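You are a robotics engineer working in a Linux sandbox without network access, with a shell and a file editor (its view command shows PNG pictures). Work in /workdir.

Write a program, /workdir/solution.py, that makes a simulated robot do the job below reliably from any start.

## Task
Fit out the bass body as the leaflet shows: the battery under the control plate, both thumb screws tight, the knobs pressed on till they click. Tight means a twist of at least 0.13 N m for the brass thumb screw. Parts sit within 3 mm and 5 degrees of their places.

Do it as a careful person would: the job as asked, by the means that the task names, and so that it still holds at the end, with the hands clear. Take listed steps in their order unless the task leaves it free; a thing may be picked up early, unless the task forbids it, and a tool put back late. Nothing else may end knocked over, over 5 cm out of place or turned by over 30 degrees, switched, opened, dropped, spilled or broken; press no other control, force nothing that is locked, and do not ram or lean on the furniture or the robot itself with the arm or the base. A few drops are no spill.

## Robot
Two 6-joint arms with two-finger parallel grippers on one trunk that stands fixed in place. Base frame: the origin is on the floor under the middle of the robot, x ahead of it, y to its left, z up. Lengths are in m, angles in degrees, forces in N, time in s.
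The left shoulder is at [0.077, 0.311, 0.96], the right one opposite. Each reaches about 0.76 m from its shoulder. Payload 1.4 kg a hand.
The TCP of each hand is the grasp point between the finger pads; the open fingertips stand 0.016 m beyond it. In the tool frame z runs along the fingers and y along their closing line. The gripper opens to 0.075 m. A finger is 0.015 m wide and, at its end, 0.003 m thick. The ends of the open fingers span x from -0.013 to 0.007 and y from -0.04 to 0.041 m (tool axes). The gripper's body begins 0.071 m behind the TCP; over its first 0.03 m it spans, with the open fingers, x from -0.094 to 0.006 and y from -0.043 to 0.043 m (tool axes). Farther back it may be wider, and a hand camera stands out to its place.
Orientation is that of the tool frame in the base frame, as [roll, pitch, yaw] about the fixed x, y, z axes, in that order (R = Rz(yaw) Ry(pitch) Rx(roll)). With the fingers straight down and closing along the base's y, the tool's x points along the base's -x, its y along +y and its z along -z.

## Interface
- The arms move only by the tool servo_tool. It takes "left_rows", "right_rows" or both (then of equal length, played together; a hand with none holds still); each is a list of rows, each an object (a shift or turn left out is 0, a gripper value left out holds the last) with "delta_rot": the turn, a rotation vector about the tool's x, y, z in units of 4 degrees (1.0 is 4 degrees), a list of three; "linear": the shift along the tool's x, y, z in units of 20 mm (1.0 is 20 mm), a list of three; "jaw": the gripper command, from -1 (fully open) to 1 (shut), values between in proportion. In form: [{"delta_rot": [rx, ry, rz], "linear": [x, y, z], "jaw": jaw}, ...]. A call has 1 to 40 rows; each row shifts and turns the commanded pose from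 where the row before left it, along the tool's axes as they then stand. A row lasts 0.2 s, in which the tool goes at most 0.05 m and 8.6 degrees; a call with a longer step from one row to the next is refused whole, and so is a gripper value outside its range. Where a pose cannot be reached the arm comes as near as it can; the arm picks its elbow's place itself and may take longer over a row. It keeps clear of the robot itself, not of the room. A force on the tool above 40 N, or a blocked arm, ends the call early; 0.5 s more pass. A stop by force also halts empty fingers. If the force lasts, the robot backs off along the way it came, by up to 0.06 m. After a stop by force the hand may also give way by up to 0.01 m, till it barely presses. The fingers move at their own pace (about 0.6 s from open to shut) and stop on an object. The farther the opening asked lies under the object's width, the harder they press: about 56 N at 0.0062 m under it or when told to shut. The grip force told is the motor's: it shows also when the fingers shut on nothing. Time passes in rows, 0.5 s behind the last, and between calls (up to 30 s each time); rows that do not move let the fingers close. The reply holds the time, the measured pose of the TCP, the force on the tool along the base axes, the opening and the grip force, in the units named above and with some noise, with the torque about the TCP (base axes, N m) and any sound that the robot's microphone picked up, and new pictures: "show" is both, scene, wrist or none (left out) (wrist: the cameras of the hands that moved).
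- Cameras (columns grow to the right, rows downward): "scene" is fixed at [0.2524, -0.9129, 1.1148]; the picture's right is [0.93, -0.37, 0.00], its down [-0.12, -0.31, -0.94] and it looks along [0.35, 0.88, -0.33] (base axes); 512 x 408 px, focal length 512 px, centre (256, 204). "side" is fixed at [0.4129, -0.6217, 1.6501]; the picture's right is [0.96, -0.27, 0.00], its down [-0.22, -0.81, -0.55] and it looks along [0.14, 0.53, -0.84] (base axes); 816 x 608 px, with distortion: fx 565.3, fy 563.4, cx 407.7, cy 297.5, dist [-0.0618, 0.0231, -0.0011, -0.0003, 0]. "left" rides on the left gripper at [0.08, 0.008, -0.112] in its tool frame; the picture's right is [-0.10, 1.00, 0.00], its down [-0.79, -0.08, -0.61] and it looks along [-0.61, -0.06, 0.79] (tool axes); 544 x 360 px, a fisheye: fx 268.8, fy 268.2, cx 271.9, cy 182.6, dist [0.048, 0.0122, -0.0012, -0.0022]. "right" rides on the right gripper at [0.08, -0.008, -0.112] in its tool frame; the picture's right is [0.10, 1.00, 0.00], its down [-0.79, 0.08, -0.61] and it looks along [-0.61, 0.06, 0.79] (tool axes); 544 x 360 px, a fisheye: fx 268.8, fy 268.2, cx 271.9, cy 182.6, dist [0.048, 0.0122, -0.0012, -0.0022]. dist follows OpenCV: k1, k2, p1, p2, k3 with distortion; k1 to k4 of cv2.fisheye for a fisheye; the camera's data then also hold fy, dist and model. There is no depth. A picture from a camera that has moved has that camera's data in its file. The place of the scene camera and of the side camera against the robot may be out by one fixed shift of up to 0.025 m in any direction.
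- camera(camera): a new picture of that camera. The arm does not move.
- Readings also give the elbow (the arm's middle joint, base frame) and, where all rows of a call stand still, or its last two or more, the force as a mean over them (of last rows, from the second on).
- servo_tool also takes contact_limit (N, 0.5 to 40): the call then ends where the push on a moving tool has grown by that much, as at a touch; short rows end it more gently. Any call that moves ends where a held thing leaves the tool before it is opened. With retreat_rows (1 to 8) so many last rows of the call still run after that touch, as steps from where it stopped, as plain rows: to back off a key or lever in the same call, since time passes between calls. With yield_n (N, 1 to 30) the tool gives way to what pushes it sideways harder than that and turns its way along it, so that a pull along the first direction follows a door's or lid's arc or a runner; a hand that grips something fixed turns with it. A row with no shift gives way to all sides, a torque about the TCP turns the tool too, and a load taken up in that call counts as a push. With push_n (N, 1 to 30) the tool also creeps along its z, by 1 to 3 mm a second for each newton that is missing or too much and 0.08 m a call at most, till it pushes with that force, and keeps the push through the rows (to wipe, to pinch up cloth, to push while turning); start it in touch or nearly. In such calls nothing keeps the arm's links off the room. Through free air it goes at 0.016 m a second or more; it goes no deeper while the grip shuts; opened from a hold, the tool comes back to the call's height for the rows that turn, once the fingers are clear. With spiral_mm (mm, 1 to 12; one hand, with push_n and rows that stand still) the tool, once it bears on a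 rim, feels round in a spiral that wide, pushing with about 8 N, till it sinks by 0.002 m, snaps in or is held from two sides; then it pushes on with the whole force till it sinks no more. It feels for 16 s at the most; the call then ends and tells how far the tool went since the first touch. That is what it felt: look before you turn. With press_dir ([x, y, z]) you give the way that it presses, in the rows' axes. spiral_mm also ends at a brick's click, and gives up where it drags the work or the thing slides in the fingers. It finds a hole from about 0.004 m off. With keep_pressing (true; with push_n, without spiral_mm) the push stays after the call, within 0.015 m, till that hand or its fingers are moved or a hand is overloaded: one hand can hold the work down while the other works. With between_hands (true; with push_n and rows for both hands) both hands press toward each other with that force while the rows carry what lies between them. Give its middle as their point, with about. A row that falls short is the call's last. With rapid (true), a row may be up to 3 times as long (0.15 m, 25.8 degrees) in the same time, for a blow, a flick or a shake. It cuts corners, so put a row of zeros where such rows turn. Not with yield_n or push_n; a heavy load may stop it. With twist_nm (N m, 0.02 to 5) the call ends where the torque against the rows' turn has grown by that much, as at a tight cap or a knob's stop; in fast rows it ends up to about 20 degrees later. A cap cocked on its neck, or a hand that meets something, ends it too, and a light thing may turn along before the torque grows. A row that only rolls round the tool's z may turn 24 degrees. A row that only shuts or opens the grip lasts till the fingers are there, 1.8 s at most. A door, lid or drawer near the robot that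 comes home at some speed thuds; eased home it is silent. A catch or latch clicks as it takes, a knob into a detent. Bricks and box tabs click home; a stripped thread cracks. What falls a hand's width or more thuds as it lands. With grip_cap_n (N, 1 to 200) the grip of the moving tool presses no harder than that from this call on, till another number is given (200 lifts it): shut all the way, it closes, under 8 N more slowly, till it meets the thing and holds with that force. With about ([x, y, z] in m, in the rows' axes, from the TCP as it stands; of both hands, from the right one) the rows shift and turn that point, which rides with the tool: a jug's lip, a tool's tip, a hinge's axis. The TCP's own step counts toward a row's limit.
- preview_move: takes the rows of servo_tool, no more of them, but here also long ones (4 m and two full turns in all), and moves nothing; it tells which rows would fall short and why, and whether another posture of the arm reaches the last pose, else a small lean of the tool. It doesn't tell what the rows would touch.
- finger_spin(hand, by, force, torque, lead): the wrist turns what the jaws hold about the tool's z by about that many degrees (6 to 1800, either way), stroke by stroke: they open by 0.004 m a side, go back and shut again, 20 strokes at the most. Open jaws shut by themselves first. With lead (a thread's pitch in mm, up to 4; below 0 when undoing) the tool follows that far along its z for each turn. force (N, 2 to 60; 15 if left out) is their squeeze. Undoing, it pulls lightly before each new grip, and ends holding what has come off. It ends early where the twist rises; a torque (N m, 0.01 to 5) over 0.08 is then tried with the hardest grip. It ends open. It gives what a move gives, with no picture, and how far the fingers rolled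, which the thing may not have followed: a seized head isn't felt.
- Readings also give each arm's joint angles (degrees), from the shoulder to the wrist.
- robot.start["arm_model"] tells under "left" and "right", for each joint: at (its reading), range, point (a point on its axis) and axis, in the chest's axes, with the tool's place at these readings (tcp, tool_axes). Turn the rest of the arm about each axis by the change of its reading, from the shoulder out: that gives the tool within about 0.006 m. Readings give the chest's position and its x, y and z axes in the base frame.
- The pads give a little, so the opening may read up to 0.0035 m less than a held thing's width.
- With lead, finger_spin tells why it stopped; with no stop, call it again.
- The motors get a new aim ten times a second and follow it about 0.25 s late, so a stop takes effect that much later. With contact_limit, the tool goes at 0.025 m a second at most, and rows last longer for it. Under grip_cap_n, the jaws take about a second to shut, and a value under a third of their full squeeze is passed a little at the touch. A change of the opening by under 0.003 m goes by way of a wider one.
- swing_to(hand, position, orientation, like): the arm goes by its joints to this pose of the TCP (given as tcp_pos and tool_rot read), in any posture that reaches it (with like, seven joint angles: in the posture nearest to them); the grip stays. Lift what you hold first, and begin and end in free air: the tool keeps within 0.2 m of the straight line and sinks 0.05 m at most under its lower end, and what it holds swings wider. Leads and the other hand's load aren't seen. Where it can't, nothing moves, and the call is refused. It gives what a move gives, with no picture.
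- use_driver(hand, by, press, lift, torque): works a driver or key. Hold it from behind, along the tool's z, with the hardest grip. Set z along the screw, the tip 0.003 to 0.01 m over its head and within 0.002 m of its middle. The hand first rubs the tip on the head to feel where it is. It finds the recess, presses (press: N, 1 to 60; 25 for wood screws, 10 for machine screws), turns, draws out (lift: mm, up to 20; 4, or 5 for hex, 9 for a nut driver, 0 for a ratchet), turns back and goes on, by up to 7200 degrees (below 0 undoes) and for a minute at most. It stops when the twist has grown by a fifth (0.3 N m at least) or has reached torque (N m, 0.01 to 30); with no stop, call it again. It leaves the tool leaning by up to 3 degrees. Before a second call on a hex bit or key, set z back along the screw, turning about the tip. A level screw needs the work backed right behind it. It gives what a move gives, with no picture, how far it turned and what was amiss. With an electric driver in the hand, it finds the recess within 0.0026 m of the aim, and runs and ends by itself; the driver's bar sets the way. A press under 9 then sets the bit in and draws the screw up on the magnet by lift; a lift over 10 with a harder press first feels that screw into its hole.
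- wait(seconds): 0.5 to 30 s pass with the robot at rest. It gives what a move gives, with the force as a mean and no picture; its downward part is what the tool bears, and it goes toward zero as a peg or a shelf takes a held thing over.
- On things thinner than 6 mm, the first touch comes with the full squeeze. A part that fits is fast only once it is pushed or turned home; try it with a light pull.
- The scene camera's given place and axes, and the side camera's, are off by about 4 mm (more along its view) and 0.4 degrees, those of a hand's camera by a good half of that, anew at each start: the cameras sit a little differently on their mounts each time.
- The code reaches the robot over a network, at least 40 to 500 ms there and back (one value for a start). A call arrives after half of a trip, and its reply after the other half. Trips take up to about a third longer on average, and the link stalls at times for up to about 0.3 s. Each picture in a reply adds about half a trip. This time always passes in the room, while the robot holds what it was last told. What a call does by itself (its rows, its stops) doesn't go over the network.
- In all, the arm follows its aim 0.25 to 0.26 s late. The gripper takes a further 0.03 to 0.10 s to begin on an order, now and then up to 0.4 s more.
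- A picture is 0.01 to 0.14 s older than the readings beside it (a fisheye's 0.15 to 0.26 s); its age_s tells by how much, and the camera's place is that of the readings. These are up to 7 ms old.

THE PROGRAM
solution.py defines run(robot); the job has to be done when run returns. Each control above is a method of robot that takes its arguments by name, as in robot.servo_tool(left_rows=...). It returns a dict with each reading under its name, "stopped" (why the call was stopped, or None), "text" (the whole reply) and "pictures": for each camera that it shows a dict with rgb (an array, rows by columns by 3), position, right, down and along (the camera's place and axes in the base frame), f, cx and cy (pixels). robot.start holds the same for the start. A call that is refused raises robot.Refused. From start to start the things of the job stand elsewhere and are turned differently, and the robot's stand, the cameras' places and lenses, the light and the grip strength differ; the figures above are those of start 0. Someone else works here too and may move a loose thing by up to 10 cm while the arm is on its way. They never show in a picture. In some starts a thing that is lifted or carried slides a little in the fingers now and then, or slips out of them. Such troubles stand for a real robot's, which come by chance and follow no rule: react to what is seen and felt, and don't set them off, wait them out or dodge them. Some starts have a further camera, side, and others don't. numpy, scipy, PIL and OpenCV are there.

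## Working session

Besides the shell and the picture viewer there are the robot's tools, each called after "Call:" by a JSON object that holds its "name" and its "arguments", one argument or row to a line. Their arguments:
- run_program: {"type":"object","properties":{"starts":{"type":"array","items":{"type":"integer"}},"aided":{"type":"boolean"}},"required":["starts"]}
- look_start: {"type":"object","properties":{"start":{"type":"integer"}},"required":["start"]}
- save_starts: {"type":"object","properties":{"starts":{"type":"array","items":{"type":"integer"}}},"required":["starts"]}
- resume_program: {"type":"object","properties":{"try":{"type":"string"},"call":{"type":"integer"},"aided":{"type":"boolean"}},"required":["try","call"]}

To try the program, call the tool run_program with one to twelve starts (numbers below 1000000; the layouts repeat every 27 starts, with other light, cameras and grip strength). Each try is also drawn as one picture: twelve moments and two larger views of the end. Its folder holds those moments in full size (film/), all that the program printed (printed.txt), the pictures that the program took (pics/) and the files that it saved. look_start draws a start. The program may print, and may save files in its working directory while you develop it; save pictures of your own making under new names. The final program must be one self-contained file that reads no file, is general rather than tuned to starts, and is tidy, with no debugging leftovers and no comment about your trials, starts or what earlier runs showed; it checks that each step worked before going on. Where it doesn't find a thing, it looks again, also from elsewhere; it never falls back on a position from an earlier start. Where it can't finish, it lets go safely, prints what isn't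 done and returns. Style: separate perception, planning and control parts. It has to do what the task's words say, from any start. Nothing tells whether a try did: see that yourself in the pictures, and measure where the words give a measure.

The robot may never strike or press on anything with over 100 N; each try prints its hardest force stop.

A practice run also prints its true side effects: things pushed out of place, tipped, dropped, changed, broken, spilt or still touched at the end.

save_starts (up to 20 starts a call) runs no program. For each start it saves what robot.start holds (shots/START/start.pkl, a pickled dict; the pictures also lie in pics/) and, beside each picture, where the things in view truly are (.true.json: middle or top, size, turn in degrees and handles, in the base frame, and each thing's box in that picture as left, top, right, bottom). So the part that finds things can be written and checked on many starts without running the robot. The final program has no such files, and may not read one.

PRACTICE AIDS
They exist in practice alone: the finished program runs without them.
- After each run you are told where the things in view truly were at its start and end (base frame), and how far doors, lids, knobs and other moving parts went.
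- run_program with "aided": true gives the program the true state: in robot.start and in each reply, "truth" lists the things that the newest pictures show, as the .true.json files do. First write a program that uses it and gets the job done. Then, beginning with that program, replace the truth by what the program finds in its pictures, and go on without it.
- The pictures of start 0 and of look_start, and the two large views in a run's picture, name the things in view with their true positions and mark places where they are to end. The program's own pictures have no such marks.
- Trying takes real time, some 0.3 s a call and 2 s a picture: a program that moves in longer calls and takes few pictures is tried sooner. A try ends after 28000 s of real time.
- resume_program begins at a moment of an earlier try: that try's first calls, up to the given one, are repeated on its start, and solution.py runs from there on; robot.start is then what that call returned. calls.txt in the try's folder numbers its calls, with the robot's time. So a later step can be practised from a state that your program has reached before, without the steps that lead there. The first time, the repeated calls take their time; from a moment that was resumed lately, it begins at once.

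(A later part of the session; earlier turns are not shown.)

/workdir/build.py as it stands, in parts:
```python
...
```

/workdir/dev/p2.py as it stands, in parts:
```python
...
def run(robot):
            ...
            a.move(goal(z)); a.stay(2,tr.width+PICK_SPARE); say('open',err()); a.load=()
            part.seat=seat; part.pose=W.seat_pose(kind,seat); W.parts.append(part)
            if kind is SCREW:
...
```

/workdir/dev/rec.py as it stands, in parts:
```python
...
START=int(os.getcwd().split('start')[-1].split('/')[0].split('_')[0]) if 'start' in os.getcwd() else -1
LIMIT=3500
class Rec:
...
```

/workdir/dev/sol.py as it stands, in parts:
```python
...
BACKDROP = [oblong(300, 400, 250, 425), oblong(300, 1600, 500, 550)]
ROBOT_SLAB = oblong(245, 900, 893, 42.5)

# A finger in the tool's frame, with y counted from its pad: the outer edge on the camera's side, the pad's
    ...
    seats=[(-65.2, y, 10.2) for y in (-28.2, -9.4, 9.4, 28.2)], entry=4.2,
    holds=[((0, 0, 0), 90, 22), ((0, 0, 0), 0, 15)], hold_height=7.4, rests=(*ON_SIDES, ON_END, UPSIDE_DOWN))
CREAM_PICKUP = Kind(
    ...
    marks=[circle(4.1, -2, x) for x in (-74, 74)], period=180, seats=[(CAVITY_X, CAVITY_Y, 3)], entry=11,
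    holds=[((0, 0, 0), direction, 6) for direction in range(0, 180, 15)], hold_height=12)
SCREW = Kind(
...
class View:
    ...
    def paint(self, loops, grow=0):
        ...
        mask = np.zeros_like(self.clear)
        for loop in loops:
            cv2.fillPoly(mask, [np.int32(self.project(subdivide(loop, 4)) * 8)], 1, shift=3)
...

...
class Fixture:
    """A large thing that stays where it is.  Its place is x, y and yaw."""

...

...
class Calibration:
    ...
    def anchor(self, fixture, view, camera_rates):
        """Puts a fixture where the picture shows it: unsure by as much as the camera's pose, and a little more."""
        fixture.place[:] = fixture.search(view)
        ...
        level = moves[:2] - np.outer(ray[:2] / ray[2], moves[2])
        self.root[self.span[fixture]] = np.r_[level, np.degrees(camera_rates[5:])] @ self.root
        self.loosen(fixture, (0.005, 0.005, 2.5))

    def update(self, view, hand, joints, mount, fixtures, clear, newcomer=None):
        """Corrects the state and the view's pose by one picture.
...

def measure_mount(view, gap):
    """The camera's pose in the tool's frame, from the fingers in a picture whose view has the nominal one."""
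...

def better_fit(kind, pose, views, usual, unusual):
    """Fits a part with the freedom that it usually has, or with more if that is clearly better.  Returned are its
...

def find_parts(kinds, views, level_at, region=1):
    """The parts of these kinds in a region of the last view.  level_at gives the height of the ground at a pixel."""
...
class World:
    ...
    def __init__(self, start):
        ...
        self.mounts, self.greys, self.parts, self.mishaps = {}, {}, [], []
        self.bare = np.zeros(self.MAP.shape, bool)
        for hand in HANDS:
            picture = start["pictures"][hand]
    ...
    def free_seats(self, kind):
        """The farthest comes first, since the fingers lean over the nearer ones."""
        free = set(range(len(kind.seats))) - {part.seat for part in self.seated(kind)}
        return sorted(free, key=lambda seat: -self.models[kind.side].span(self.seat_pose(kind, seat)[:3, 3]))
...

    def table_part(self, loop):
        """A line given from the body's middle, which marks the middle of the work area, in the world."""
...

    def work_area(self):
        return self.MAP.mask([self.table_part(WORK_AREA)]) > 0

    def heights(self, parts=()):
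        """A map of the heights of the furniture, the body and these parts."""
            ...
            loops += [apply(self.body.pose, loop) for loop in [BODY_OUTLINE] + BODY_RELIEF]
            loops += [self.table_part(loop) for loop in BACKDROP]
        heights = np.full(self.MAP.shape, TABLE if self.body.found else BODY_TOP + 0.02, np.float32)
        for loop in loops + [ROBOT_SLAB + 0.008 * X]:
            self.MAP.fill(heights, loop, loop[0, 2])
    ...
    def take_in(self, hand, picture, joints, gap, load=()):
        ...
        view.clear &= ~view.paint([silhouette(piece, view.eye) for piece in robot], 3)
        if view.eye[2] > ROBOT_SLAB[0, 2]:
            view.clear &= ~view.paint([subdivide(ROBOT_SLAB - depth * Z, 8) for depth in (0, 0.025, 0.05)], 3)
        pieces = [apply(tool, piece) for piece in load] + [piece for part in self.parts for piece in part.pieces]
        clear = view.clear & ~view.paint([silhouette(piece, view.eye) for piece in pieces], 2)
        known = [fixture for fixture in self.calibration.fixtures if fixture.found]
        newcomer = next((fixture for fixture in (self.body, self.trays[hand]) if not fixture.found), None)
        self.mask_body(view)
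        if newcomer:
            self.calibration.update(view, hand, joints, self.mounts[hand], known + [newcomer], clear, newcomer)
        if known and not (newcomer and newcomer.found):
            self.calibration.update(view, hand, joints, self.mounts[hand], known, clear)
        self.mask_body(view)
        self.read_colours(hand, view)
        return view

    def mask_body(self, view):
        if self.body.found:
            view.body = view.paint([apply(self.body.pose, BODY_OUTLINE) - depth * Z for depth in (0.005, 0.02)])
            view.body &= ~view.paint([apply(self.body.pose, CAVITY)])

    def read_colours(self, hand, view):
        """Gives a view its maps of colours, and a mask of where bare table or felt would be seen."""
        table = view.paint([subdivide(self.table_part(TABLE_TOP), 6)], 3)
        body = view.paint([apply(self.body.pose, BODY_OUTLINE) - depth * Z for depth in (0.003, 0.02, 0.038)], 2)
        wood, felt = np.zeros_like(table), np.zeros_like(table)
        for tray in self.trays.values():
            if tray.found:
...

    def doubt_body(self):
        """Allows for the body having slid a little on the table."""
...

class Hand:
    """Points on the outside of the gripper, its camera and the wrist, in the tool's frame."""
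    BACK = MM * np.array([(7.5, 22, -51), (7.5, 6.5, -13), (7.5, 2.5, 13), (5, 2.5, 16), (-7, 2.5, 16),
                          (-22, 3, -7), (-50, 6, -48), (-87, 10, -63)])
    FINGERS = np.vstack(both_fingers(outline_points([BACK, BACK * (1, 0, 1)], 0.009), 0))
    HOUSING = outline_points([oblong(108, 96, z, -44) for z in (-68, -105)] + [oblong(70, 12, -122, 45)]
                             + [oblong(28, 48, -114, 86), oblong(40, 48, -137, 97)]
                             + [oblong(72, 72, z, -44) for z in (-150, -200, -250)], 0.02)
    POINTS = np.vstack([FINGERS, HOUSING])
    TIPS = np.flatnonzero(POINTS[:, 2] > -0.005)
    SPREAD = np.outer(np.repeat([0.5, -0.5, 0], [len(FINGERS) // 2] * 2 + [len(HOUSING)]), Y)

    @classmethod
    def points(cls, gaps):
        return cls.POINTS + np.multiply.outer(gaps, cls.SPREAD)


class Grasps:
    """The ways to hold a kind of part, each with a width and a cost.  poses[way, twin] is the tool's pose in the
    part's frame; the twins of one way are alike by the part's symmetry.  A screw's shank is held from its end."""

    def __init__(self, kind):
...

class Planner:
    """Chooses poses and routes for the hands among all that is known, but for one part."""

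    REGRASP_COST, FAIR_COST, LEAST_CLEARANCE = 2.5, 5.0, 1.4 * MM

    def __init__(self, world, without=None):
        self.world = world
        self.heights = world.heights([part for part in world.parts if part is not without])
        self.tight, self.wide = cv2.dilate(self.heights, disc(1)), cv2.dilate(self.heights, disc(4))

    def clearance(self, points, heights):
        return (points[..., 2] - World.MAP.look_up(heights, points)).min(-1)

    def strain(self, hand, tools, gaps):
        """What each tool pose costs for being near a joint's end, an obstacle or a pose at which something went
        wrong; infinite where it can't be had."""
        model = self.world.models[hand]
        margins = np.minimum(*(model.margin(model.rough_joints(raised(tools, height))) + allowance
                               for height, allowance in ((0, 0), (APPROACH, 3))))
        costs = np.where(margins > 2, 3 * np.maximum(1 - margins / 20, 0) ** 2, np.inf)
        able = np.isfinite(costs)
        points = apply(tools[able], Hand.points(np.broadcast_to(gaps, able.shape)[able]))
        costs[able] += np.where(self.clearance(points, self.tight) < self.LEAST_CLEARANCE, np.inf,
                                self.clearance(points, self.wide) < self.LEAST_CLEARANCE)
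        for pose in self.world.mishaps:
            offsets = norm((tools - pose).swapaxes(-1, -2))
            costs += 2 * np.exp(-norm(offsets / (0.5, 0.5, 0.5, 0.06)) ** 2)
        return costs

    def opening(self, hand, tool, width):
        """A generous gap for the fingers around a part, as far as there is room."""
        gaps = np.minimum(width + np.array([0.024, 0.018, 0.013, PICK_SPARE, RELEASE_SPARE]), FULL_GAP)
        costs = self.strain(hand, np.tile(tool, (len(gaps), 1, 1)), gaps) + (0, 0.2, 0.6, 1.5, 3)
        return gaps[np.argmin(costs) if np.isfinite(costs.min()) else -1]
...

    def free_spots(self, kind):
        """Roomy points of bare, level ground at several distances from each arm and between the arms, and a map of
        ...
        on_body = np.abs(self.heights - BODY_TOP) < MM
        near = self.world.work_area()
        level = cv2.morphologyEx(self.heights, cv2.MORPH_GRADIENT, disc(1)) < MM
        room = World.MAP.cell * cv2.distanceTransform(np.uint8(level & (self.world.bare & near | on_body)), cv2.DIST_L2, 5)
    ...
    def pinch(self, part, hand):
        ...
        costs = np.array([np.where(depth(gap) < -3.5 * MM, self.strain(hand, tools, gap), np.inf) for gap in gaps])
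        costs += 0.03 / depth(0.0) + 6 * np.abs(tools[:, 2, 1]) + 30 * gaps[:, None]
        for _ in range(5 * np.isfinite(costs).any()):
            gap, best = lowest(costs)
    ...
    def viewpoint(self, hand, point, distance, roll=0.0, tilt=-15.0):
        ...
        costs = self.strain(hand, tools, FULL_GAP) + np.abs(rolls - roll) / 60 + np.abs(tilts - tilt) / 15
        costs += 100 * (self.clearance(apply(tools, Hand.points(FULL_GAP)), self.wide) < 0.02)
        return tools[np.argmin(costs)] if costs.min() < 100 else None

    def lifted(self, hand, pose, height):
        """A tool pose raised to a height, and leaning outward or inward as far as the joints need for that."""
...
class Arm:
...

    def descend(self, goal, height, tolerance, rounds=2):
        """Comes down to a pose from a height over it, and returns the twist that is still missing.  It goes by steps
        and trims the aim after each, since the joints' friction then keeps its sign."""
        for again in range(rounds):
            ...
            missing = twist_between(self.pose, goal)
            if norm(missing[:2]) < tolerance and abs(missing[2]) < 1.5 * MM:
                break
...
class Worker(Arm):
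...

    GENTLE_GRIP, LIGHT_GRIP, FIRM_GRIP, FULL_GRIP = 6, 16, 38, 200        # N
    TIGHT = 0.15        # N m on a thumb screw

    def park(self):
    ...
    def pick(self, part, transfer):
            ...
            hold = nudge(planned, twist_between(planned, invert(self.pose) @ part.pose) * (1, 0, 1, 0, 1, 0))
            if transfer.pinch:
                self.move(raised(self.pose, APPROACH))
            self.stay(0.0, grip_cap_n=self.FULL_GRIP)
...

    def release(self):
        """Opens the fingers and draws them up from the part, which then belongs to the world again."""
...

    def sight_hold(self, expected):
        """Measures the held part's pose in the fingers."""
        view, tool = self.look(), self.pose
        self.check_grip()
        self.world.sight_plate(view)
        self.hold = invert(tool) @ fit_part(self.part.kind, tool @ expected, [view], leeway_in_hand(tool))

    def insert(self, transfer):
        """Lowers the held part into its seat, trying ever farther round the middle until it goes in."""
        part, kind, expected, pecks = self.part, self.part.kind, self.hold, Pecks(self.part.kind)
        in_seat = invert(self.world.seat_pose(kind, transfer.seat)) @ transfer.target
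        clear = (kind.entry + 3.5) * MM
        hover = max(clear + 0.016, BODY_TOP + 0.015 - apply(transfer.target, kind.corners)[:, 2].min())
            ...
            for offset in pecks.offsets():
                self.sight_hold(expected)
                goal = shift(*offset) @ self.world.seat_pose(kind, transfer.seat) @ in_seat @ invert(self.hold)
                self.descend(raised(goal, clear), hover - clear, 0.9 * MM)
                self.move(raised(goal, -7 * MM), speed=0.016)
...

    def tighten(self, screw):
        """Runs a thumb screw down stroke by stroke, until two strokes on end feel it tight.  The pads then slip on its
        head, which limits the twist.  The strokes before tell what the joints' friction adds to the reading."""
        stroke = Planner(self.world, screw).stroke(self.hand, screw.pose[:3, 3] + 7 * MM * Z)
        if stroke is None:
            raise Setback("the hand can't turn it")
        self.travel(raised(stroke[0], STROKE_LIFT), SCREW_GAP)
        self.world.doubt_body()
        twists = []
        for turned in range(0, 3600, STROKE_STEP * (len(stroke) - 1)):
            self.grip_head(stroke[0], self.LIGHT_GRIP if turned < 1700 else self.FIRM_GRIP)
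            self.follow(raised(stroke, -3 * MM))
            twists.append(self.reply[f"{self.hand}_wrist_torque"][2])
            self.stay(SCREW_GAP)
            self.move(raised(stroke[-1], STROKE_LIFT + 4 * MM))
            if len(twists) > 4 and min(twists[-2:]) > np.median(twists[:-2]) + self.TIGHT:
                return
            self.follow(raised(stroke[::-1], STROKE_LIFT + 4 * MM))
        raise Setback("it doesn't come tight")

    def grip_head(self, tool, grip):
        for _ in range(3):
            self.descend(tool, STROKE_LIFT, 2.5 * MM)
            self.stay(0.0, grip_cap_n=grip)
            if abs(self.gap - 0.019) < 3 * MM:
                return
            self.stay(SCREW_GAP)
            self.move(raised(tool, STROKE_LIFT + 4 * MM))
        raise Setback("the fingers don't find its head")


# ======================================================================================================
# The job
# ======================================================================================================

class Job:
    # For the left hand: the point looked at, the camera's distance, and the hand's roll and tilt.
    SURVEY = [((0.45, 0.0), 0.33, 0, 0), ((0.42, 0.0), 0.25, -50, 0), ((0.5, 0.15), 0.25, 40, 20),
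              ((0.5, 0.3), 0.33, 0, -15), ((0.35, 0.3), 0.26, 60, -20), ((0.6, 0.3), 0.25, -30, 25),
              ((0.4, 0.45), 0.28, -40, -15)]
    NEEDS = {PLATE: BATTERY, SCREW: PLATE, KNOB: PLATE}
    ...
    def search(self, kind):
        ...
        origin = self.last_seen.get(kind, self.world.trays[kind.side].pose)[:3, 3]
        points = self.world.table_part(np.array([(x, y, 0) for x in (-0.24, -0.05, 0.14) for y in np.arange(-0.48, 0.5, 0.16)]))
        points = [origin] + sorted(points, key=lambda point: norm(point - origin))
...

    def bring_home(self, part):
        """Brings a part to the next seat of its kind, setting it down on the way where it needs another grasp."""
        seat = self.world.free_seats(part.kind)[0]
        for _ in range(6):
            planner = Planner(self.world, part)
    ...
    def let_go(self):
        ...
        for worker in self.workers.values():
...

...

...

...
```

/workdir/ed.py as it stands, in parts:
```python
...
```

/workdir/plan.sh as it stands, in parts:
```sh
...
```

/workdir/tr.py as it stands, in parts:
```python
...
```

```bash
cd /workdir && cp -r src src_015 && cat > /tmp/e1.py <<'EOF'
from ed import *
# ---- shapes
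sub(15,"ROBOT_SLAB = oblong(245, 900, 893, 42.5)\n","""
# The robot's own slab, which carries the arms and overhangs the table: its top, and the corners of a box around it.
SLAB_TOP, SLAB_LOW, SLAB_HIGH = oblong(245, 900, 893, 42.5), np.array([-0.08, -0.45, 0.8]), np.array([0.173, 0.45, 0.895])
""")
# ---- parts
sub(17,"holds=[((0, 0, 0), 90, 22), ((0, 0, 0), 0, 15)], hold_height=7.4, rests=(*ON_SIDES, ON_END, UPSIDE_DOWN))",
 "holds=[((0, y, 0), 90, 22) for y in (0, -3.5, 3.5)] + [((0, 0, 0), 0, 15)], hold_height=7.4,\n    rests=(*ON_SIDES, ON_END, UPSIDE_DOWN))")
sub(17,"for direction in range(0, 180, 15)], hold_height=12)","for direction in range(0, 180, 15)], hold_height=13.5)")
# ---- parts seen
between(40,"def better_fit(","def find_parts(",'''def better_fit(kind, pose, views, *freedoms):
    """Fits a part with ever more freedom, and takes more only where that is clearly better.  Returned are its pose
    and whether more than the first was needed."""
    fits = [fit_part(kind, pose, views, freedom) for freedom in freedoms]
    scores = np.mean([[likeness(kind, fit, view)[1] for fit in fits] for view in views], 0)
    best = np.argmax(scores - CLEARLY * np.arange(len(fits)))
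    return fits[best], best > 0


def leeway_in_hand(tool, slide, swivel):
    """The freedom of a part between the pads, which hold it across their faces, from spreads in mm and degrees."""
    across = tool[:3, 1]
    shifts = MM * np.array([slide * unit(np.cross(across, Z)), 0.6 * slide * Z, 0.6 * across])
    turns = np.radians([swivel * across, (0.3 + 0.4 * slide) * Z])
    return np.r_[np.pad(shifts, ((0, 0), (0, 3))), np.pad(turns, ((0, 0), (3, 0)))]


''')
# ---- calibration
sub(35,'"""A large thing that stays where it is.  Its place is x, y and yaw."""','"""A large thing that seldom moves.  Its place is x, y and yaw."""')
between(35,"    def update(self, view","def measure_mount(",'''    def update(self, view, hand, joints, mount, clear, newcomer=None):
        """Corrects the state and the view's pose by the fixtures' edges, which are looked for in the mask clear.

        A fixture whose edges are missing is tried nearby, and then searched for as a newcomer is.  A new place is
        taken only if the picture bears it out."""
        known = [fixture for fixture in self.fixtures if fixture.found]
        before = self.state.copy(), self.root, view.pose
        support = self.correct(view, hand, joints, mount, clear, known) if known else {}
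        after = self.state.copy(), self.root, view.pose
        missing = [fixture for fixture, on_edge in support.items() if len(on_edge) >= 25 and on_edge.mean() < 0.35]
        for anew, fixture in [*itertools.product((False, True), missing)] + [(True, newcomer)] * bool(newcomer):
            self.state[:], self.root, view.pose = before
            old_place = fixture.place.copy()
            if anew:
                self.anchor(fixture, view, self.camera_rates(hand, joints, mount))
            self.loosen(fixture, (0.0055, 0.0055, 2.5))
            trial = self.correct(view, hand, joints, mount, clear, dict.fromkeys(known + [fixture]))
            needed = max(0.65 * len(trial[fixture]), 0.52 * len(fixture.contour(Z)) if anew else 20)
            gain = sum(map(np.sum, trial.values())) - sum(map(np.sum, support.values()))
            leap = fixture.found * norm((fixture.place - old_place)[:2])
            if trial[fixture].sum() > needed and gain > needed / 2 and leap < 0.2:
                fixture.found = True
                return
        self.state[:], self.root, view.pose = after

    def correct(self, view, hand, joints, mount, clear, fixtures):
        """One step of the filter.  Returned is, for each fixture, whether each of its points in view is on an edge."""
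        start, camera_rates, counts = self.state.copy(), self.camera_rates(hand, joints, mount), {}

        def settle(values):
            self.state[:] = start + self.root @ values
            view.pose = self.models[hand].true_pose(joints) @ mount

        def observe(values, reach):
            settle(values)
            profiles, all_rates = [], []
            for fixture in fixtures:
                contour = carry_contour(fixture.pose, fixture.contour(apply(invert(fixture.pose), view.eye)))
                seen, strength, rates = view.edges(contour, reach, clear)
                rows = -twist_rates(contour[seen, :3], rates, view.eye) @ camera_rates
                own = twist_rates(contour[seen, :3], rates, fixture.pose[:3, 3])
                rows[:, self.span[fixture]] = own[:, (0, 1, 5)] * (1, 1, np.radians(1))
                counts[fixture] = len(rows)
                profiles.append(strength)
                all_rates.append(rows @ self.root)
            return np.vstack(profiles), np.vstack(all_rates)

        values, root, on_edge = align(observe, len(self.state))
        settle(values)
        self.root = self.root @ root
        return dict(zip(counts, np.split(on_edge, np.cumsum(list(counts.values())))))


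''')
sub(35,'''unsure by as much as the camera's pose, and a little more."""''','''unsure by as much as the camera's pose."""''')
sub(35,'''        self.root[self.span[fixture]] = np.r_[level, np.degrees(camera_rates[5:])] @ self.root
        self.loosen(fixture, (0.005, 0.005, 2.5))
''','''        carry = np.eye(len(self.state))
        carry[self.span[fixture]] = np.r_[level, np.degrees(camera_rates[5:])]
        self.root = carry @ self.root
''')
# ---- world
sub(45,"        self.bare = np.zeros(self.MAP.shape, bool)\n","        self.bare, self.middle = np.zeros(self.MAP.shape, bool), TABLE * Z\n")
sub(45,'''        """The farthest comes first, since the fingers lean over the nearer ones."""\n''','''        """The farthest comes first."""\n''')
between(45,"    def table_part(","    def heights(",'''    def work_area(self):
        return self.MAP.mask([self.middle + WORK_AREA]) > 0

''')
sub(45,"loops += [self.table_part(loop) for loop in BACKDROP]","loops += [self.middle + loop for loop in BACKDROP]")
sub(45,"for loop in loops + [ROBOT_SLAB + 0.008 * X]:","for loop in loops:")
sub(45,"view.eye[2] > ROBOT_SLAB[0, 2]","view.eye[2] > SLAB_TOP[0, 2]")
sub(45,"subdivide(ROBOT_SLAB - depth","subdivide(SLAB_TOP - depth")
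sub(45,"subdivide(self.table_part(TABLE_TOP), 6)","subdivide(self.middle + TABLE_TOP, 6)")
between(45,"        known = [fixture for fixture in self.calibration","    def read_colours(",'''        newcomer = next((fixture for fixture in (self.body, self.trays[hand]) if not fixture.found), None)
        with self.body_moving():
            self.calibration.update(view, hand, joints, self.mounts[hand], clear, newcomer)
        if newcomer is self.body:
            self.middle = np.r_[apply(self.body.pose, BODY_MIDDLE)[:2], TABLE]
        if self.body.found:
            view.body = view.paint([apply(self.body.pose, BODY_OUTLINE) - depth * Z for depth in (0.005, 0.02)])
            view.body &= ~view.paint([apply(self.body.pose, CAVITY)])
        self.read_colours(hand, view)
        return view

    @contextlib.contextmanager
    def body_moving(self):
        """Takes the seated parts along with a change of the body's place."""
        before = self.body.pose
        yield
        for part in self.parts:
            if part.seat is not None:
                part.pose = self.body.pose @ invert(before) @ part.pose

''')
between(45,"    def doubt_body(",None,'''    def doubt_fixtures(self):
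        """Allows for the body or a tray having been pushed a little."""
        self.calibration.loosen(self.body, (1.5 * MM, 1.5 * MM, 0.5))
        for tray in self.trays.values():
            self.calibration.loosen(tray, (3 * MM, 3 * MM, 1.0))

    def sight_plate(self, view):
        """Corrects the pose of the plate, which has some play in its seat."""
        for plate in self.seated(PLATE):
            freedoms = leeway(1.2, 0.01, 0.01, 0.5), leeway(4, 0.01, 0.01, 2)
            plate.pose, _ = better_fit(PLATE, self.seat_pose(PLATE, 0), [view], *freedoms)
''')
# ---- planning
between(50,"class Hand:","class Grasps:",'''class Hand:
    """Points on the outside of the gripper, its camera and the wrist, in the tool's frame.  The fingers' tips are
    there a second time, where they will be once they have shut on a part."""
    BACK = MM * np.array([(7.5, 22, -51), (7.5, 6.5, -13), (7.5, 2.5, 13), (5, 2.5, 16), (-7, 2.5, 16),
                          (-22, 3, -7), (-50, 6, -48), (-87, 10, -63)])
    TIP = np.array([point for point in outline_points([BACK], 0.003) if point[2] > -0.008])
    EDGE = np.vstack([TIP] + [point for point in outline_points([BACK], 0.009) if point[2] <= -0.008])
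    FINGERS = np.vstack(both_fingers(np.vstack([EDGE, EDGE * (1, 0, 1), TIP * (1, 0, 1) - 4 * MM * Y]), 0))
    HOUSING = outline_points([oblong(108, 96, z, -44) for z in (-68, -105)] + [oblong(70, 12, -122, 45)]
                             + [oblong(28, 48, -114, 86), oblong(40, 48, -137, 97)]
                             + [oblong(72, 72, z, -44) for z in (-150, -200, -250)], 0.02)
    POINTS = np.vstack([FINGERS, HOUSING])
    SPREAD = np.outer(np.repeat([0.5, -0.5, 0], [len(FINGERS) // 2] * 2 + [len(HOUSING)]), Y)
    TIPS = np.flatnonzero((POINTS[:, 2] > -0.005) & (dot(POINTS, SPREAD) >= 0))

    @classmethod
    def points(cls, gaps):
        return cls.POINTS + np.multiply.outer(gaps, cls.SPREAD)


''')
between(50,"class Planner:","        for pose in self.world.mishaps:",'''class Planner:
    """Chooses poses and routes for the hands among all that is known, but for one part, and with some imagined ones."""

    REGRASP_COST = 2.5
    CROWDING = (8 * MM, 0.7), (4 * MM, 0.8), (2 * MM, np.inf)       # what it costs to have something this near

    def __init__(self, world, without=None, imagined=()):
        self.world, self.widened = world, {}
        self.heights = world.heights([part for part in (*world.parts, *imagined) if part is not without])

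    def is_clear(self, points, beside, below):
        """Whether each set of points keeps these distances from what is beside it and what is below it."""
        if beside not in self.widened:
            self.widened[beside] = cv2.dilate(self.heights, disc(round(beside / World.MAP.cell)))
        over_things = points[..., 2] - World.MAP.look_up(self.widened[beside], points) > below
        at_slab = points[..., 0] < SLAB_HIGH[0] + beside
        at_slab[at_slab] = np.maximum(SLAB_LOW - points[at_slab], points[at_slab] - SLAB_HIGH).max(-1) < beside
        return (over_things & ~at_slab).all(-1)

    def strain(self, hand, tools, gaps):
        """What each tool pose costs for being near a joint's end, an obstacle or a pose at which something went
        wrong; infinite where it can't be had."""
        model = self.world.models[hand]
        margins = np.minimum(*(model.margin(model.rough_joints(raised(tools, height))) + allowance
                               for height, allowance in ((0, 0), (APPROACH, 3))))
        costs = np.where(margins > 2, 3 * np.maximum(1 - margins / 20, 0) ** 2, np.inf)
        able = np.isfinite(costs)
        numbers, points = np.flatnonzero(able), apply(tools[able], Hand.points(np.broadcast_to(gaps, able.shape)[able]))
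        for distance, cost in self.CROWDING:
            crowded = ~self.is_clear(points, distance, 1.4 * MM)
            numbers, points = numbers[crowded], points[crowded]
            costs.flat[numbers] += cost
''')
sub(50,'''    def free_spots(self, kind):''','''    def seat_cost(self, kind, seat):
        """The least that it costs to hold a part in a seat."""
        costs = self.grasp_costs(kind, self.world.seat_pose(kind, seat), RELEASE_SPARE)
        return (2 * costs.min(2) + GRASPS[kind].costs).min()

    def free_spots(self, kind):''')
sub(50,"near = self.world.work_area()\n","near = self.world.work_area() & (World.MAP.xy[..., 0] > SLAB_HIGH[0])\n")
sub(50,"costs += 100 * (self.clearance(apply(tools, Hand.points(FULL_GAP)), self.wide) < 0.02)","costs += 100 * ~self.is_clear(apply(tools, Hand.points(FULL_GAP)), 0.018, 0.02)")
sub(50,'''        costs += 0.03 / depth(0.0) + 6 * np.abs(tools[:, 2, 1]) + 30 * gaps[:, None]
''','''        tips, along = apply(tools, [FINGERTIPS]), unit(np.cross(tools[:, None, :3, 1], Z))
        swung_into = World.MAP.look_up(self.heights, tips + along * np.linspace(-size, size, 15)[:, None]).max(1)
        costs += 0.03 / depth(0.0) + 6 * np.abs(tools[:, 2, 1]) + 30 * gaps[:, None]
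        costs += 60 * norm((tips[:, 0] - middle)[:, :2]) + 1.5 * (swung_into > part.pieces[0][:, 2].min() + 3 * MM)
''')
between(50,"    def lifted(",None,'''    def lifted(self, hand, pose, points, height):
        """A tool pose raised to a height, with its points clear of the slab, and leaning outward or inward as far as
        the joints need for that."""
        model, pose = self.world.models[hand], raised(pose, max(0.0, height - pose[2, 3]))
        x, _, z = apply(pose, points).T
        pose = shift(np.max(SLAB_HIGH[0] + 0.022 - x[z < SLAB_HIGH[2] + 0.02], initial=0)) @ pose
        axis = unit(np.cross(pose[:3, 3] - model.foot[:3, 3], Z))
        leans = np.array(sorted(range(-30, 41), key=abs))
        poses = nudge(pose, np.outer(np.radians(leans), np.r_[0, 0, 0, axis]))
        return poses[np.argmax(np.minimum(model.margin(model.rough_joints(poses)), 4))]

    def route(self, hand, start, goal, load=()):
        """The two poses, over the start and over the goal, between which the joints can swing evenly."""
        model, points = self.world.models[hand], np.vstack([Hand.points(FULL_GAP), Hand.points(0.0), *load])
        for floor in np.arange(TABLE, 1.0, 0.01):
            ends = np.array([self.lifted(hand, pose, points, floor) for pose in (start, goal)])
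            swept = apply(model.true_pose(np.linspace(*model.joints_for(ends), 30)), points)
            if swept[..., 2].min() > TABLE + 0.05 and self.is_clear(swept, 0.018, 0.022).all():
                break
        return ends


def next_seat(world, kind):
    """The seat to fill now.  In thought all are filled, and the handiest part is taken out until one is left."""
    seats = world.free_seats(kind)

    def cost(seat):
        others = [Part(kind, world.seat_pose(kind, other)) for other in seats if other != seat]
        return Planner(world, imagined=others).seat_cost(kind, seat)

    while len(seats) > 1:
        seats.remove(min(reversed(seats), key=cost))
    return seats[0]
''')
sub(70,"points = self.world.table_part(np.array([(x, y, 0) for x in (-0.24, -0.05, 0.14) for y in np.arange(-0.48, 0.5, 0.16)]))","points = self.world.middle + [(x, y, 0) for x in (-0.24, -0.05, 0.14) for y in np.arange(-0.48, 0.5, 0.16)]")
sub('dev/tplan.py',"W.body.found=True\n","W.body.found=True; W.middle=np.r_[b['centre'][:2],TABLE]\n")
sub('dev/tplan.py',"W.table_part(TABLE_TOP*.93)","W.middle+TABLE_TOP*.93")
sub('dev/tplan.py',"""        for part in sorted(W.loose(kind),key=lambda p:-norm((p.pose-W.models[kind.side].foot)[:2,3])):
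            s=[]
""","""        while W.loose(kind):
            s=[]; seat=next_seat(W,kind); part=sorted(W.loose(kind),key=lambda p:-norm((p.pose-W.models[kind.side].foot)[:2,3]))[W.free_seats(kind).index(seat)]
""")
sub('dev/tplan.py',"tr=P.transfer(part,W.free_seats(kind)[0])","tr=P.transfer(part,seat)")
sub('dev/tplan.py',"part.seat=tr.seat if tr and tr.seat is not None else W.free_seats(kind)[0];","part.seat=seat;")
sub('dev/tplan.py',"is kind][0]+':'+","is kind][0]+str(seat)+':'+")
EOF
PYTHONPATH=. python /tmp/e1.py && grep -n "table_part\|ROBOT_SLAB\|doubt_body\|clearance" src/*.py; time bash plan.sh
```

```text
src/60_control.py:75:                self.world.doubt_body()
src/65_skills.py:130:        self.world.doubt_body()
0 13s saddle0:l5,l2 long0:NOGRASP r0.579,pinch r0.58 t33 j6:-40 m22 slope0 g74 > r0.40 t33 j6:-13 m48,l0 rest0:r4,l0 battery0:r5,r2 screw1:r12,r0
1 47s saddle3:r5,r2 battery0:r5,r2 screw0:r6,r1
2 7s cream1:l3,l0
3 15s saddle2:l5,l3 saddle3:l6,l3 cream1:l3,l0 battery0:r5,r2
4 6s saddle3:l4,r1 saddle2:NOSEAT saddle1:NOSEAT saddle0:NOSEAT long0:NOSEAT battery0:NOSEAT screw1:NOSEAT knob2:r5,l2
5 9s battery0:r5,r2
6 40s battery0:r5,r2 screw0:r6,r1
7 5s cream0:l3,r1 long0:NOGRASP r0.695,pinch r0.67 t52 j6:23 m14 slope4 g67 > r0.40 t52 j6:84 m33,l0
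8 38s long0:NOGRASP r0.721,pinch NONE,l8,r0 battery0:r5,r2 screw0:r4,r0
9 6s saddle3:r4,r2
10 6s saddle2:l5,l2
11 7s battery0:r5,r2
12 5s 
13 7s long0:NOGRASP r0.549,pinch r0.55 t25 j6:-48 m31 slope-2 g53 > r0.40 t25 j6:-15 m55,l0 rest0:r3,l0
14 6s cream0:l5,r2 long0:NOGRASP r0.662,pinch r0.66 t51 j6:24 m21 slope5 g46 > r0.39 t51 j6:83 m34,l0
15 5s long0:NOGRASP r0.689,pinch r0.68 t53 j6:-16 m16 slope-6 g53 > r0.38 t53 j6:-53 m37,l0 battery0:r5 screw1:l11,r0
16 38s screw0:r6,r1
17 9s saddle3:l5,r2 battery0:r6,r2
18 7s saddle0:NOGRASP r0.733,pinch NONE,l4 saddle1:NOGRASP r0.672,pinch r0.66 t53 j6:8 m28 slope-1 g39 > r0.37 t53 j6:-48 m37,l3 long0:NOGRASP r0.597,pinch r0.59 t53 j6:50 m44 slope9 g53 > r0.40 t53 j6:91 m26,l0 screw0:NOGRASP r0.724,pinch r0.71 t61 j6:-41 m15 slope-35 g32 > r0.38 t61 j6:31 m26,r0
19 11s saddle2:l4,r2 rest0:r3,r0 battery0:r5,r2
20 5s 
21 6s saddle3:l5,r2
22 8s saddle0:NOGRASP r0.688,pinch r0.67 t52 j6:-11 m18 slope0 g46 > r0.37 t52 j6:95 m22,l1 saddle1:l5,r2 cream0:l3,r1 rest0:r8,l0
23 5s cream0:l5,l1
24 7s battery0:r5,r2
25 3s 
26 4s saddle2:l4,r2
real	3m19.375s
user	5m19.799s
sys	0m5.181s
```

```bash
cd /workdir && ls shots/4/pics shots/31/pics shots/58/pics; python - <<'EOF'
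from tr import truth
import numpy as np
for n in (4,8,18):
    print(n)
    for t in truth(n): print('  ',t['name'],np.round(t['centre'],3),t.get('yaw'),t.get('tilt'))
print([ (n,round([t for t in truth(n) if 'body' in t['name']][0]['yaw']), np.round([t for t in truth(n) if 'body' in t['name']][0]['centre'][:2],2).tolist()) for n in range(27)])
EOF
```

```text
shots/31/pics:
000_left.json
000_left.png
000_left.true.json
000_right.json
000_right.png
000_right.true.json
000_scene.json
000_scene.png
000_scene.true.json
000_side.json
000_side.png
000_side.true.json

shots/4/pics:
000_left.json
000_left.png
000_left.true.json
000_right.json
000_right.png
000_right.true.json
000_scene.json
000_scene.png
000_scene.true.json
000_side.json
000_side.png
000_side.true.json

shots/58/pics:
000_left.json
000_left.png
000_left.true.json
000_right.json
000_right.png
000_right.true.json
000_scene.json
000_scene.png
000_scene.true.json
000_side.json
000_side.png
000_side.true.json
4
   sunburst bass body [ 0.507 -0.057  0.749] 177.0 0
   long black pickup [0.553 0.229 0.737] 0.0 0
   short cream pickup [0.242 0.207 0.732] 178.0 0
   short cream pickup [0.264 0.303 0.732] -96.0 0
   brass saddle [0.36  0.161 0.732] -76.0 0
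   brass saddle [0.338 0.347 0.727] 96.0 0
   brass saddle [0.629 0.253 0.727] 68.0 0
   brass saddle [0.435 0.381 0.727] 55.0 0
   rosewood thumb rest [ 0.241 -0.361  0.728] -78.0 0
   blue block battery [ 0.37  -0.471  0.728] 67.0 0
   control plate [ 0.515 -0.399  0.741] 22.0 2
   brass thumb screw [ 0.479 -0.515  0.73 ] -87.0 0
   brass thumb screw [ 0.366 -0.382  0.735] -54.0 0
   black control knob [ 0.614 -0.311  0.729] -145.0 0
   black control knob [ 0.633 -0.263  0.729] -96.0 0
   black control knob [ 0.435 -0.281  0.734] 127.0 0
8
   sunburst bass body [ 0.603 -0.005  0.749] 0.0 0
   long black pickup [0.777 0.228 0.732] 175.0 0
   short cream pickup [0.567 0.274 0.737] 147.0 0
   short cream pickup [0.366 0.2   0.732] 89.0 0
   brass saddle [0.496 0.236 0.732] 110.0 0
   brass saddle [0.339 0.312 0.727] -166.0 0
   brass saddle [0.37  0.25  0.727] -83.0 0
   brass saddle [0.457 0.277 0.732] -84.0 0
   rosewood thumb rest [ 0.338 -0.304  0.728] 112.0 0
   blue block battery [ 0.516 -0.451  0.728] 24.0 0
   control plate [ 0.648 -0.303  0.742] -91.0 0
   brass thumb screw [ 0.47  -0.189  0.73 ] 0.0 90
   brass thumb screw [ 0.447 -0.346  0.735] -47.0 0
   black control knob [ 0.397 -0.257  0.734] -157.0 0
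   black control knob [ 0.529 -0.333  0.734] 82.0 0
   black control knob [ 0.736 -0.335  0.729] 41.0 0
18
   sunburst bass body [ 0.605 -0.048  0.749] -2.0 0
   long black pickup [0.653 0.229 0.737] 0.0 0
   short cream pickup [0.566 0.241 0.737] 167.0 0
   short cream pickup [0.508 0.253 0.737] -7.0 0
   brass saddle [0.732 0.287 0.727] -71.0 0
   brass saddle [0.361 0.36  0.727] 141.0 0
   brass saddle [0.376 0.192 0.727] -24.0 0
   brass saddle [0.778 0.153 0.727] -177.0 0
   rosewood thumb rest [ 0.35  -0.339  0.728] -137.0 0
   blue block battery [ 0.565 -0.382  0.733] 180.0 0
   control plate [ 0.656 -0.376  0.742] 101.0 3
   brass thumb screw [ 0.477 -0.472  0.73 ] -125.0 0
   brass thumb screw [ 0.783 -0.262  0.73 ] 116.0 0
   black control knob [ 0.411 -0.478  0.729] -111.0 0
   black control knob [ 0.557 -0.296  0.734] 141.0 0
   black control knob [ 0.493 -0.428  0.734] 156.0 0
[(0, 0, [0.6, 0.04]), (1, -1, [0.51, -0.06]), (2, 0, [0.45, -0.0]), (3, -1, [0.46, 0.04]), (4, 177, [0.51, -0.06]), (5, -3, [0.5, -0.01]), (6, -1, [0.56, 0.06]), (7, 0, [0.6, -0.06]), (8, 0, [0.6, -0.0]), (9, -3, [0.51, -0.06]), (10, 0, [0.51, -0.01]), (11, 0, [0.55, -0.0]), (12, -2, [0.51, 0.04]), (13, 1, [0.56, 0.11]), (14, 0, [0.55, -0.1]), (15, 0, [0.55, -0.06]), (16, 0, [0.51, 0.0]), (17, 1, [0.51, 0.06]), (18, -2, [0.6, -0.05]), (19, -1, [0.5, -0.11]), (20, -2, [0.46, 0.09]), (21, -1, [0.47, 0.05]), (22, 0, [0.6, -0.07]), (23, -1, [0.56, -0.07]), (24, 0, [0.52, 0.05]), (25, 0, [0.55, 0.01]), (26, 2, [0.56, -0.06])]
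```

View /workdir/shots/4/pics/000_side.png

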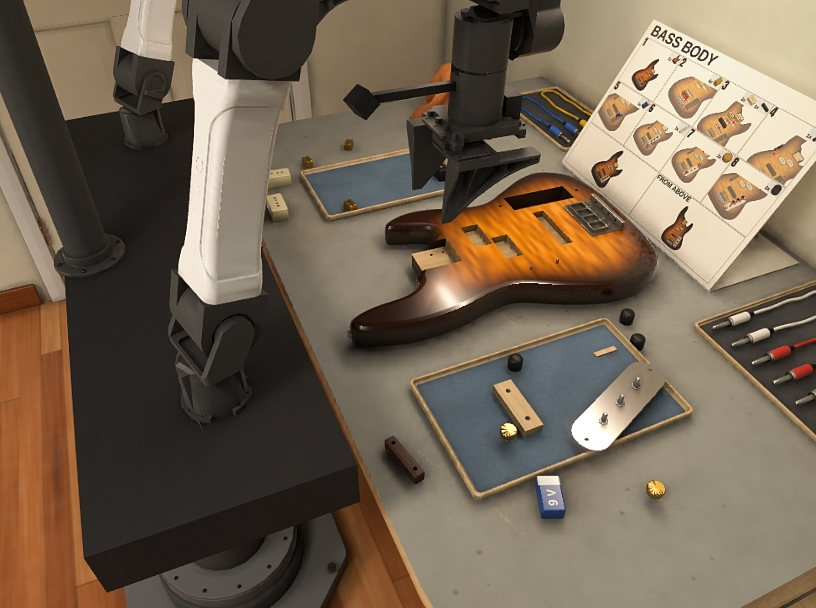

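```bash
cd /workdir && cat > /tmp/e2.py <<'EOF'
from ed import *
sub(60,"self.world.doubt_body()","self.world.doubt_fixtures()")
sub(60,"def descend(self, goal, height, tolerance, rounds=2):","def descend(self, goal, height, aside, above=1.5 * MM, rounds=2):")
sub(60,'''and trims the aim after each, since the joints' friction then keeps its sign."""''','''and trims the aim after each, since the joints' friction then keeps its sign; and anew if it ends too far
        aside or above."""''')
sub(60,"if norm(missing[:2]) < tolerance and abs(missing[2]) < 1.5 * MM:","if norm(missing[:2]) < aside and abs(missing[2]) < above:")
sub(65,'''    GENTLE_GRIP, LIGHT_GRIP, FIRM_GRIP, FULL_GRIP = 6, 16, 38, 200        # N
    TIGHT = 0.15        # N m on a thumb screw
''','''    GENTLE_GRIP, FIRM_GRIP, FULL_GRIP = 6, 46, 200      # N
    EMPTY = 0.45 * MM       # the most that the gap reads with nothing in it
    TIGHT = 0.16            # N m on a thumb screw
''')
between(65,"            if transfer.pinch:\n","    def release(",'''            if not transfer.pinch:
                self.stay(0.0, grip_cap_n=self.FULL_GRIP)
            holds = transfer.pinch or transfer.width - 4.5 * MM < self.gap < max(transfer.width + 1.5 * MM, 13 * MM)
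            if not (holds and self.lift_off()):
                self.stay(gap)
                raise Setback("the fingers didn't get hold of it")
        self.world.parts.remove(part)
        self.part, self.hold = part, hold
        if transfer.pinch:
            self.stay(0.0, grip_cap_n=self.FULL_GRIP)
            self.world.doubt_fixtures()

    def lift_off(self):
        """Lifts the shut fingers a little, and returns whether they have come free with something between them."""
        start = self.pose
        if self.move(raised(start, APPROACH))[2] > APPROACH - 3 * MM:
            self.move(start)
            return False
        return self.gap > self.EMPTY

    def check_grip(self):
        if self.gap < self.EMPTY:
            raise Setback("it has slipped out of the fingers")

''')
between(65,"    def sight_hold(","    def insert(",'''    def sight_hold(self, expected):
        """Measures the held part's pose in the fingers.  Returned is the pose to expect next, which is another one
        only if the part has slid."""
        view, tool = self.look(), self.pose
        self.check_grip()
        self.world.sight_plate(view)
        freedoms = [leeway_in_hand(tool, *spreads) for spreads in ((1, 0.7), (3, 0.7), (3, 5))]
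        pose, slid = better_fit(self.part.kind, tool @ expected, [view], *freedoms)
        self.hold = invert(tool) @ pose
        return self.hold if slid else expected

''')
sub(65,"                self.sight_hold(expected)\n","                expected = self.sight_hold(expected)\n")
sub(65,"hover - clear, 0.9 * MM)","hover - clear, 0.9 * MM, above=3 * MM)")
between(65,"    def tighten(",None,'''    def tighten(self, screw):
        """Runs a thumb screw down until it is tight.  If the fingers lose its head, they look for it and go on."""
        self.world.doubt_fixtures()
        for _ in range(5):
            try:
                if self.run_down(screw):
                    return
                break
            except Setback as setback:
                print(f"{SCREW.name}: {setback}")
            self.world.mishaps.append(self.pose)
            self.stay(SCREW_GAP)
            view = self.look_at(screw.pose[:3, 3], 0.18)
            if view and not self.world.confirm(screw, view):
                break
        raise Setback("it doesn't come tight")

    def run_down(self, screw):
        """Turns a thumb screw stroke by stroke, and returns whether it has come tight.  The pads then slip on its head,
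        which limits the twist.  A first stroke in the air tells what the joints' friction adds to the reading."""
        stroke = Planner(self.world, screw).stroke(self.hand, screw.pose[:3, 3] + 7 * MM * Z)
        if stroke is None:
            raise Setback("the hand can't turn it")
        over, tight = raised(stroke, STROKE_LIFT + 4 * MM), 0
        self.travel(over[0], SCREW_GAP)
        idle = np.mean(list(self.twists_along(over)))
        for _ in range(0, 6500, STROKE_STEP * (len(stroke) - 1)):
            self.follow(over[::-1])
            self.grip_head(stroke[0])
            for twist in self.twists_along(raised(stroke, -3 * MM)):
                tight = tight + 1 if twist > idle + self.TIGHT else 0
                if tight == 3:
                    break
            self.stay(SCREW_GAP)
            self.move(min(over, key=lambda pose: gap_between(pose, self.pose)[1]))
            if tight == 3:
                return True
        return False

    def twists_along(self, stroke):
        """Follows a stroke in short legs, and gives the torque about the vertical after each."""
        for leg in np.array_split(stroke[1:], round(len(stroke) / 3.4)):
            self.follow(leg)
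            yield self.reply[f"{self.hand}_wrist_torque"][2]

    def grip_head(self, tool):
        for _ in range(3):
            self.descend(tool, STROKE_LIFT, 2.5 * MM, above=2.5 * MM)
            self.stay(0.0, grip_cap_n=self.FIRM_GRIP)
            if abs(self.gap - 0.019) < 3 * MM:
                return
            self.stay(SCREW_GAP)
            self.move(raised(tool, STROKE_LIFT + 4 * MM))
        raise Setback("the fingers don't find its head")
''')
sub(70,"worker.gap < 1.2 * MM","worker.gap < worker.EMPTY")
between(70,"    def bring_home(","        for _ in range(6):",'''    def bring_home(self, part, seat):
        """Brings a part to a seat, setting it down on the way where it needs another grasp."""
''')
between(70,"    def fit_one(","    def fit_all(",'''    def fit_one(self, kind):
        """Fills the next seat.  Far parts go to far seats, since the hand must lean alike at both."""
        seat, seats, model = next_seat(self.world, kind), self.world.free_seats(kind), self.world.models[kind.side]
        if np.isinf(Planner(self.world).seat_cost(kind, seat)):
            raise Setback("no grasp suits its seat")
        parts = sorted(self.world.loose(kind), key=lambda part: -part.score)[:len(seats)]
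        parts.sort(key=lambda part: -model.span(part.pose[:3, 3]))
        part = min(parts, key=lambda part: abs(parts.index(part) - seats.index(seat)) - 20 * min(part.score, 0))
        self.bring_home(self.inspect(part), seat)

''')
sub(70,'''                self.let_go()

    def run(self):''','''                self.let_go()
                if setbacks % 3 == 0:
                    self.survey(kind.side)

    def run(self):''')
T='dev/trace.py'
sub(T,"""@after(Calibration,'update')
def _(r,*a,**k): CUR['sup']=' '.join('%d/%d'%x[::-1] for x in r.values())""","""@before(Calibration,'update')
def _(c,*a,**k): CUR['sup']=''; CUR['pl']=c.state[-9:].copy()
@after(Calibration,'correct')
def _(r,*a,**k): CUR['sup']+=' '.join('%d/%d'%(x.sum(),len(x)) for x in r.values())+' | '
@after(Calibration,'update')
def _(r,c,*a,**k):
    d=(c.state[-9:]-CUR['pl'])*np.tile([1000,1000,2],3)
    if abs(d).max()>3: CUR['sup']+='MOVED %s'%d""")
sub(T,"""@after(Arm,'follow')
def _(r,a,p):
    if a.gap<.025: say(' stroke',len(p),a.reply[a.hand+'_wrist_force'],'z%.1f'%((a.pose[2,3]-p[-1][2,3])*1000),'gap%.1f'%(a.gap*1000),a.reply[a.hand+'_wrist_torque'][2],a.reply[a.hand+'_grip_force'])""",
"""_ta=Worker.twists_along
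def _tw(a,p):
    L=[]
    try:
        for t in _ta(a,p): L.append(int(t*100)); yield t
    finally: say(' stroke',len(p),'z%.1f'%((a.pose[2,3]-p[-1][2,3])*1000),'gap%.1f'%(a.gap*1000),*L)
Worker.twists_along=_tw
@before(Worker,'lift_off')
def _(a): CUR['z']=a.pose[2,3]; CUR['g']=a.gap
@after(Worker,'lift_off')
def _(r,a): say(' lift',r,'%.1f gap %.1f>%.1f'%((a.pose[2,3]-CUR['z'])*1000,CUR['g']*1000,a.gap*1000))""")
between(T,"@after(None,'better_fit')","@before(Worker,'sight_hold')","""@after(None,'better_fit')
def _(r,kind,pose,views,*fr):
    if (len(fr)>2 or fr[0][2,2]<1e-4) and not r[1]: return
    f=[fit_part(kind,pose,views,x) for x in fr]
    say(' holdfit' if len(fr)>2 else ' seatfit' if len(views)==1 else ' fit',SHORT[kind],'STRAYED'*int(r[1]),*['%.2f/%.2f %s'%(*likeness(kind,x,views[-1])[::-1],mmdeg(twist_between(pose,x))) for x in f],true(kind,r[0]))
""")
sub('dev/rec.py',"LIMIT=3500","LIMIT=4300")
EOF
PYTHONPATH=. python /tmp/e2.py && python build.py - && cat > dev/recal.py <<'EOF'
"replays the calibration through a run: recal.py RUN START [last call] [call:fixture:dx,dy,dyaw ...]"
from rp import *
np.set_printoptions(suppress=True,precision=1,linewidth=200)
R=Run(sys.argv[1],sys.argv[2]); W=R.W; last=int(sys.argv[3]); ev={int(a.split(':')[0]):a.split(':')[1:] for a in sys.argv[4:]}
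J={h:np.zeros(6) for h in HANDS}; tr={h:np.zeros(6) for h in HANDS}; C=W.calibration; old=C.correct; log=[]
def corr(*a):
    r=old(*a); log.append(' '.join('%d/%d'%(x.sum(),len(x)) for x in r.values())); return r
C.correct=corr; n=0
for k in range(min(last,len(R.idx))):
    rep=R.call(k)[2]
    for h in HANDS:
        j=W.models[h].read_joints(read_tool(rep,h)); tr[h]+=abs(j-J[h]); J[h]=j
    if rep.get('stopped'): W.doubt_fixtures()
    if k in ev:
        if ev[k][0]=='d': W.doubt_fixtures()
        else: C.fixtures[int(ev[k][0])].place[:]+=np.array(eval(ev[k][1]))*(MM,MM,1); print(k,'perturb',ev[k])
    if k in R.V:
        r=R.V[k]; h=r['hand']; C.note_travel(h,tr[h]); tr[h]=np.zeros(6); log.clear(); p=C.state[-9:].copy(); n+=1
        W.parts=[Part(NAME[a],b,c,d) for a,b,c,d in r['parts']]
        W.take_in(h,rep['pictures'][h],J[h],rep[h+'_finger_gap'],Part(NAME[r['held'][0]],r['held'][1]).pieces if r['held'] else ())
        d=(C.state[-9:]-p)*np.tile([1000,1000,1],3)
        if k>40 and (len(log)>1 or abs(d).max()>2): print(k,h,' | '.join(log),d)
print(n,'looks',C.state[-9:]*np.tile([1000,1000,1],3))
EOF
cd dev; export OMP_NUM_THREADS=1; ../tt 015 14 'PICK.*pinch|SURVEY' | cut -c1-130; (time python recal.py 015 13 2000 | head -40) 2>&1
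```

```text
17 SURVEY right True [421.9 -99. 0.1] [486. -395.9 0.3] plate(521,-351,737 y30 t4 s0.80) battery(512,-461,733 y177 t0 s0.92) knob(
32 SURVEY left True [429.3 -100.9 -0.4] [495. 178.4 -0.3] saddle(481,322,727 y24 t0 s0.96) saddle(496,164,732 y142 t0 s0.93) cream
266 PICK long l seat None pinch w37 r0.64 t54 j6:18 m34 > r0.39 t54 j6:42 m38 [-0.3 11.6 8.9] [442. 178. 737.]
355 PICK rest r seat None pinch w30 r0.64 t41 j6:29 m9 > r0.47 t41 j6:-6 m59 [-21.4 1.5 7.9] [306. 88. 728.]
121 left 87/97 38/52 5/25 | 87/97 38/52 7/27 | 87/97 38/52 32/59 [ 0.  0.  0. -0. -0.  0.  0.  0.  0.]
685 right 0/0 7/25 113/117 | 0/0 8/24 113/117 | 0/0 69/116 114/117 [-0.   0.1  0.  -0.1  0.1  0.   0.1  0.1  0. ]
103 looks [ 436.5  116.3    1.5  489.9  384.1    0.4  493.7 -191.6    0.3]

real	0m8.356s
user	0m7.636s
sys	0m0.618s
```

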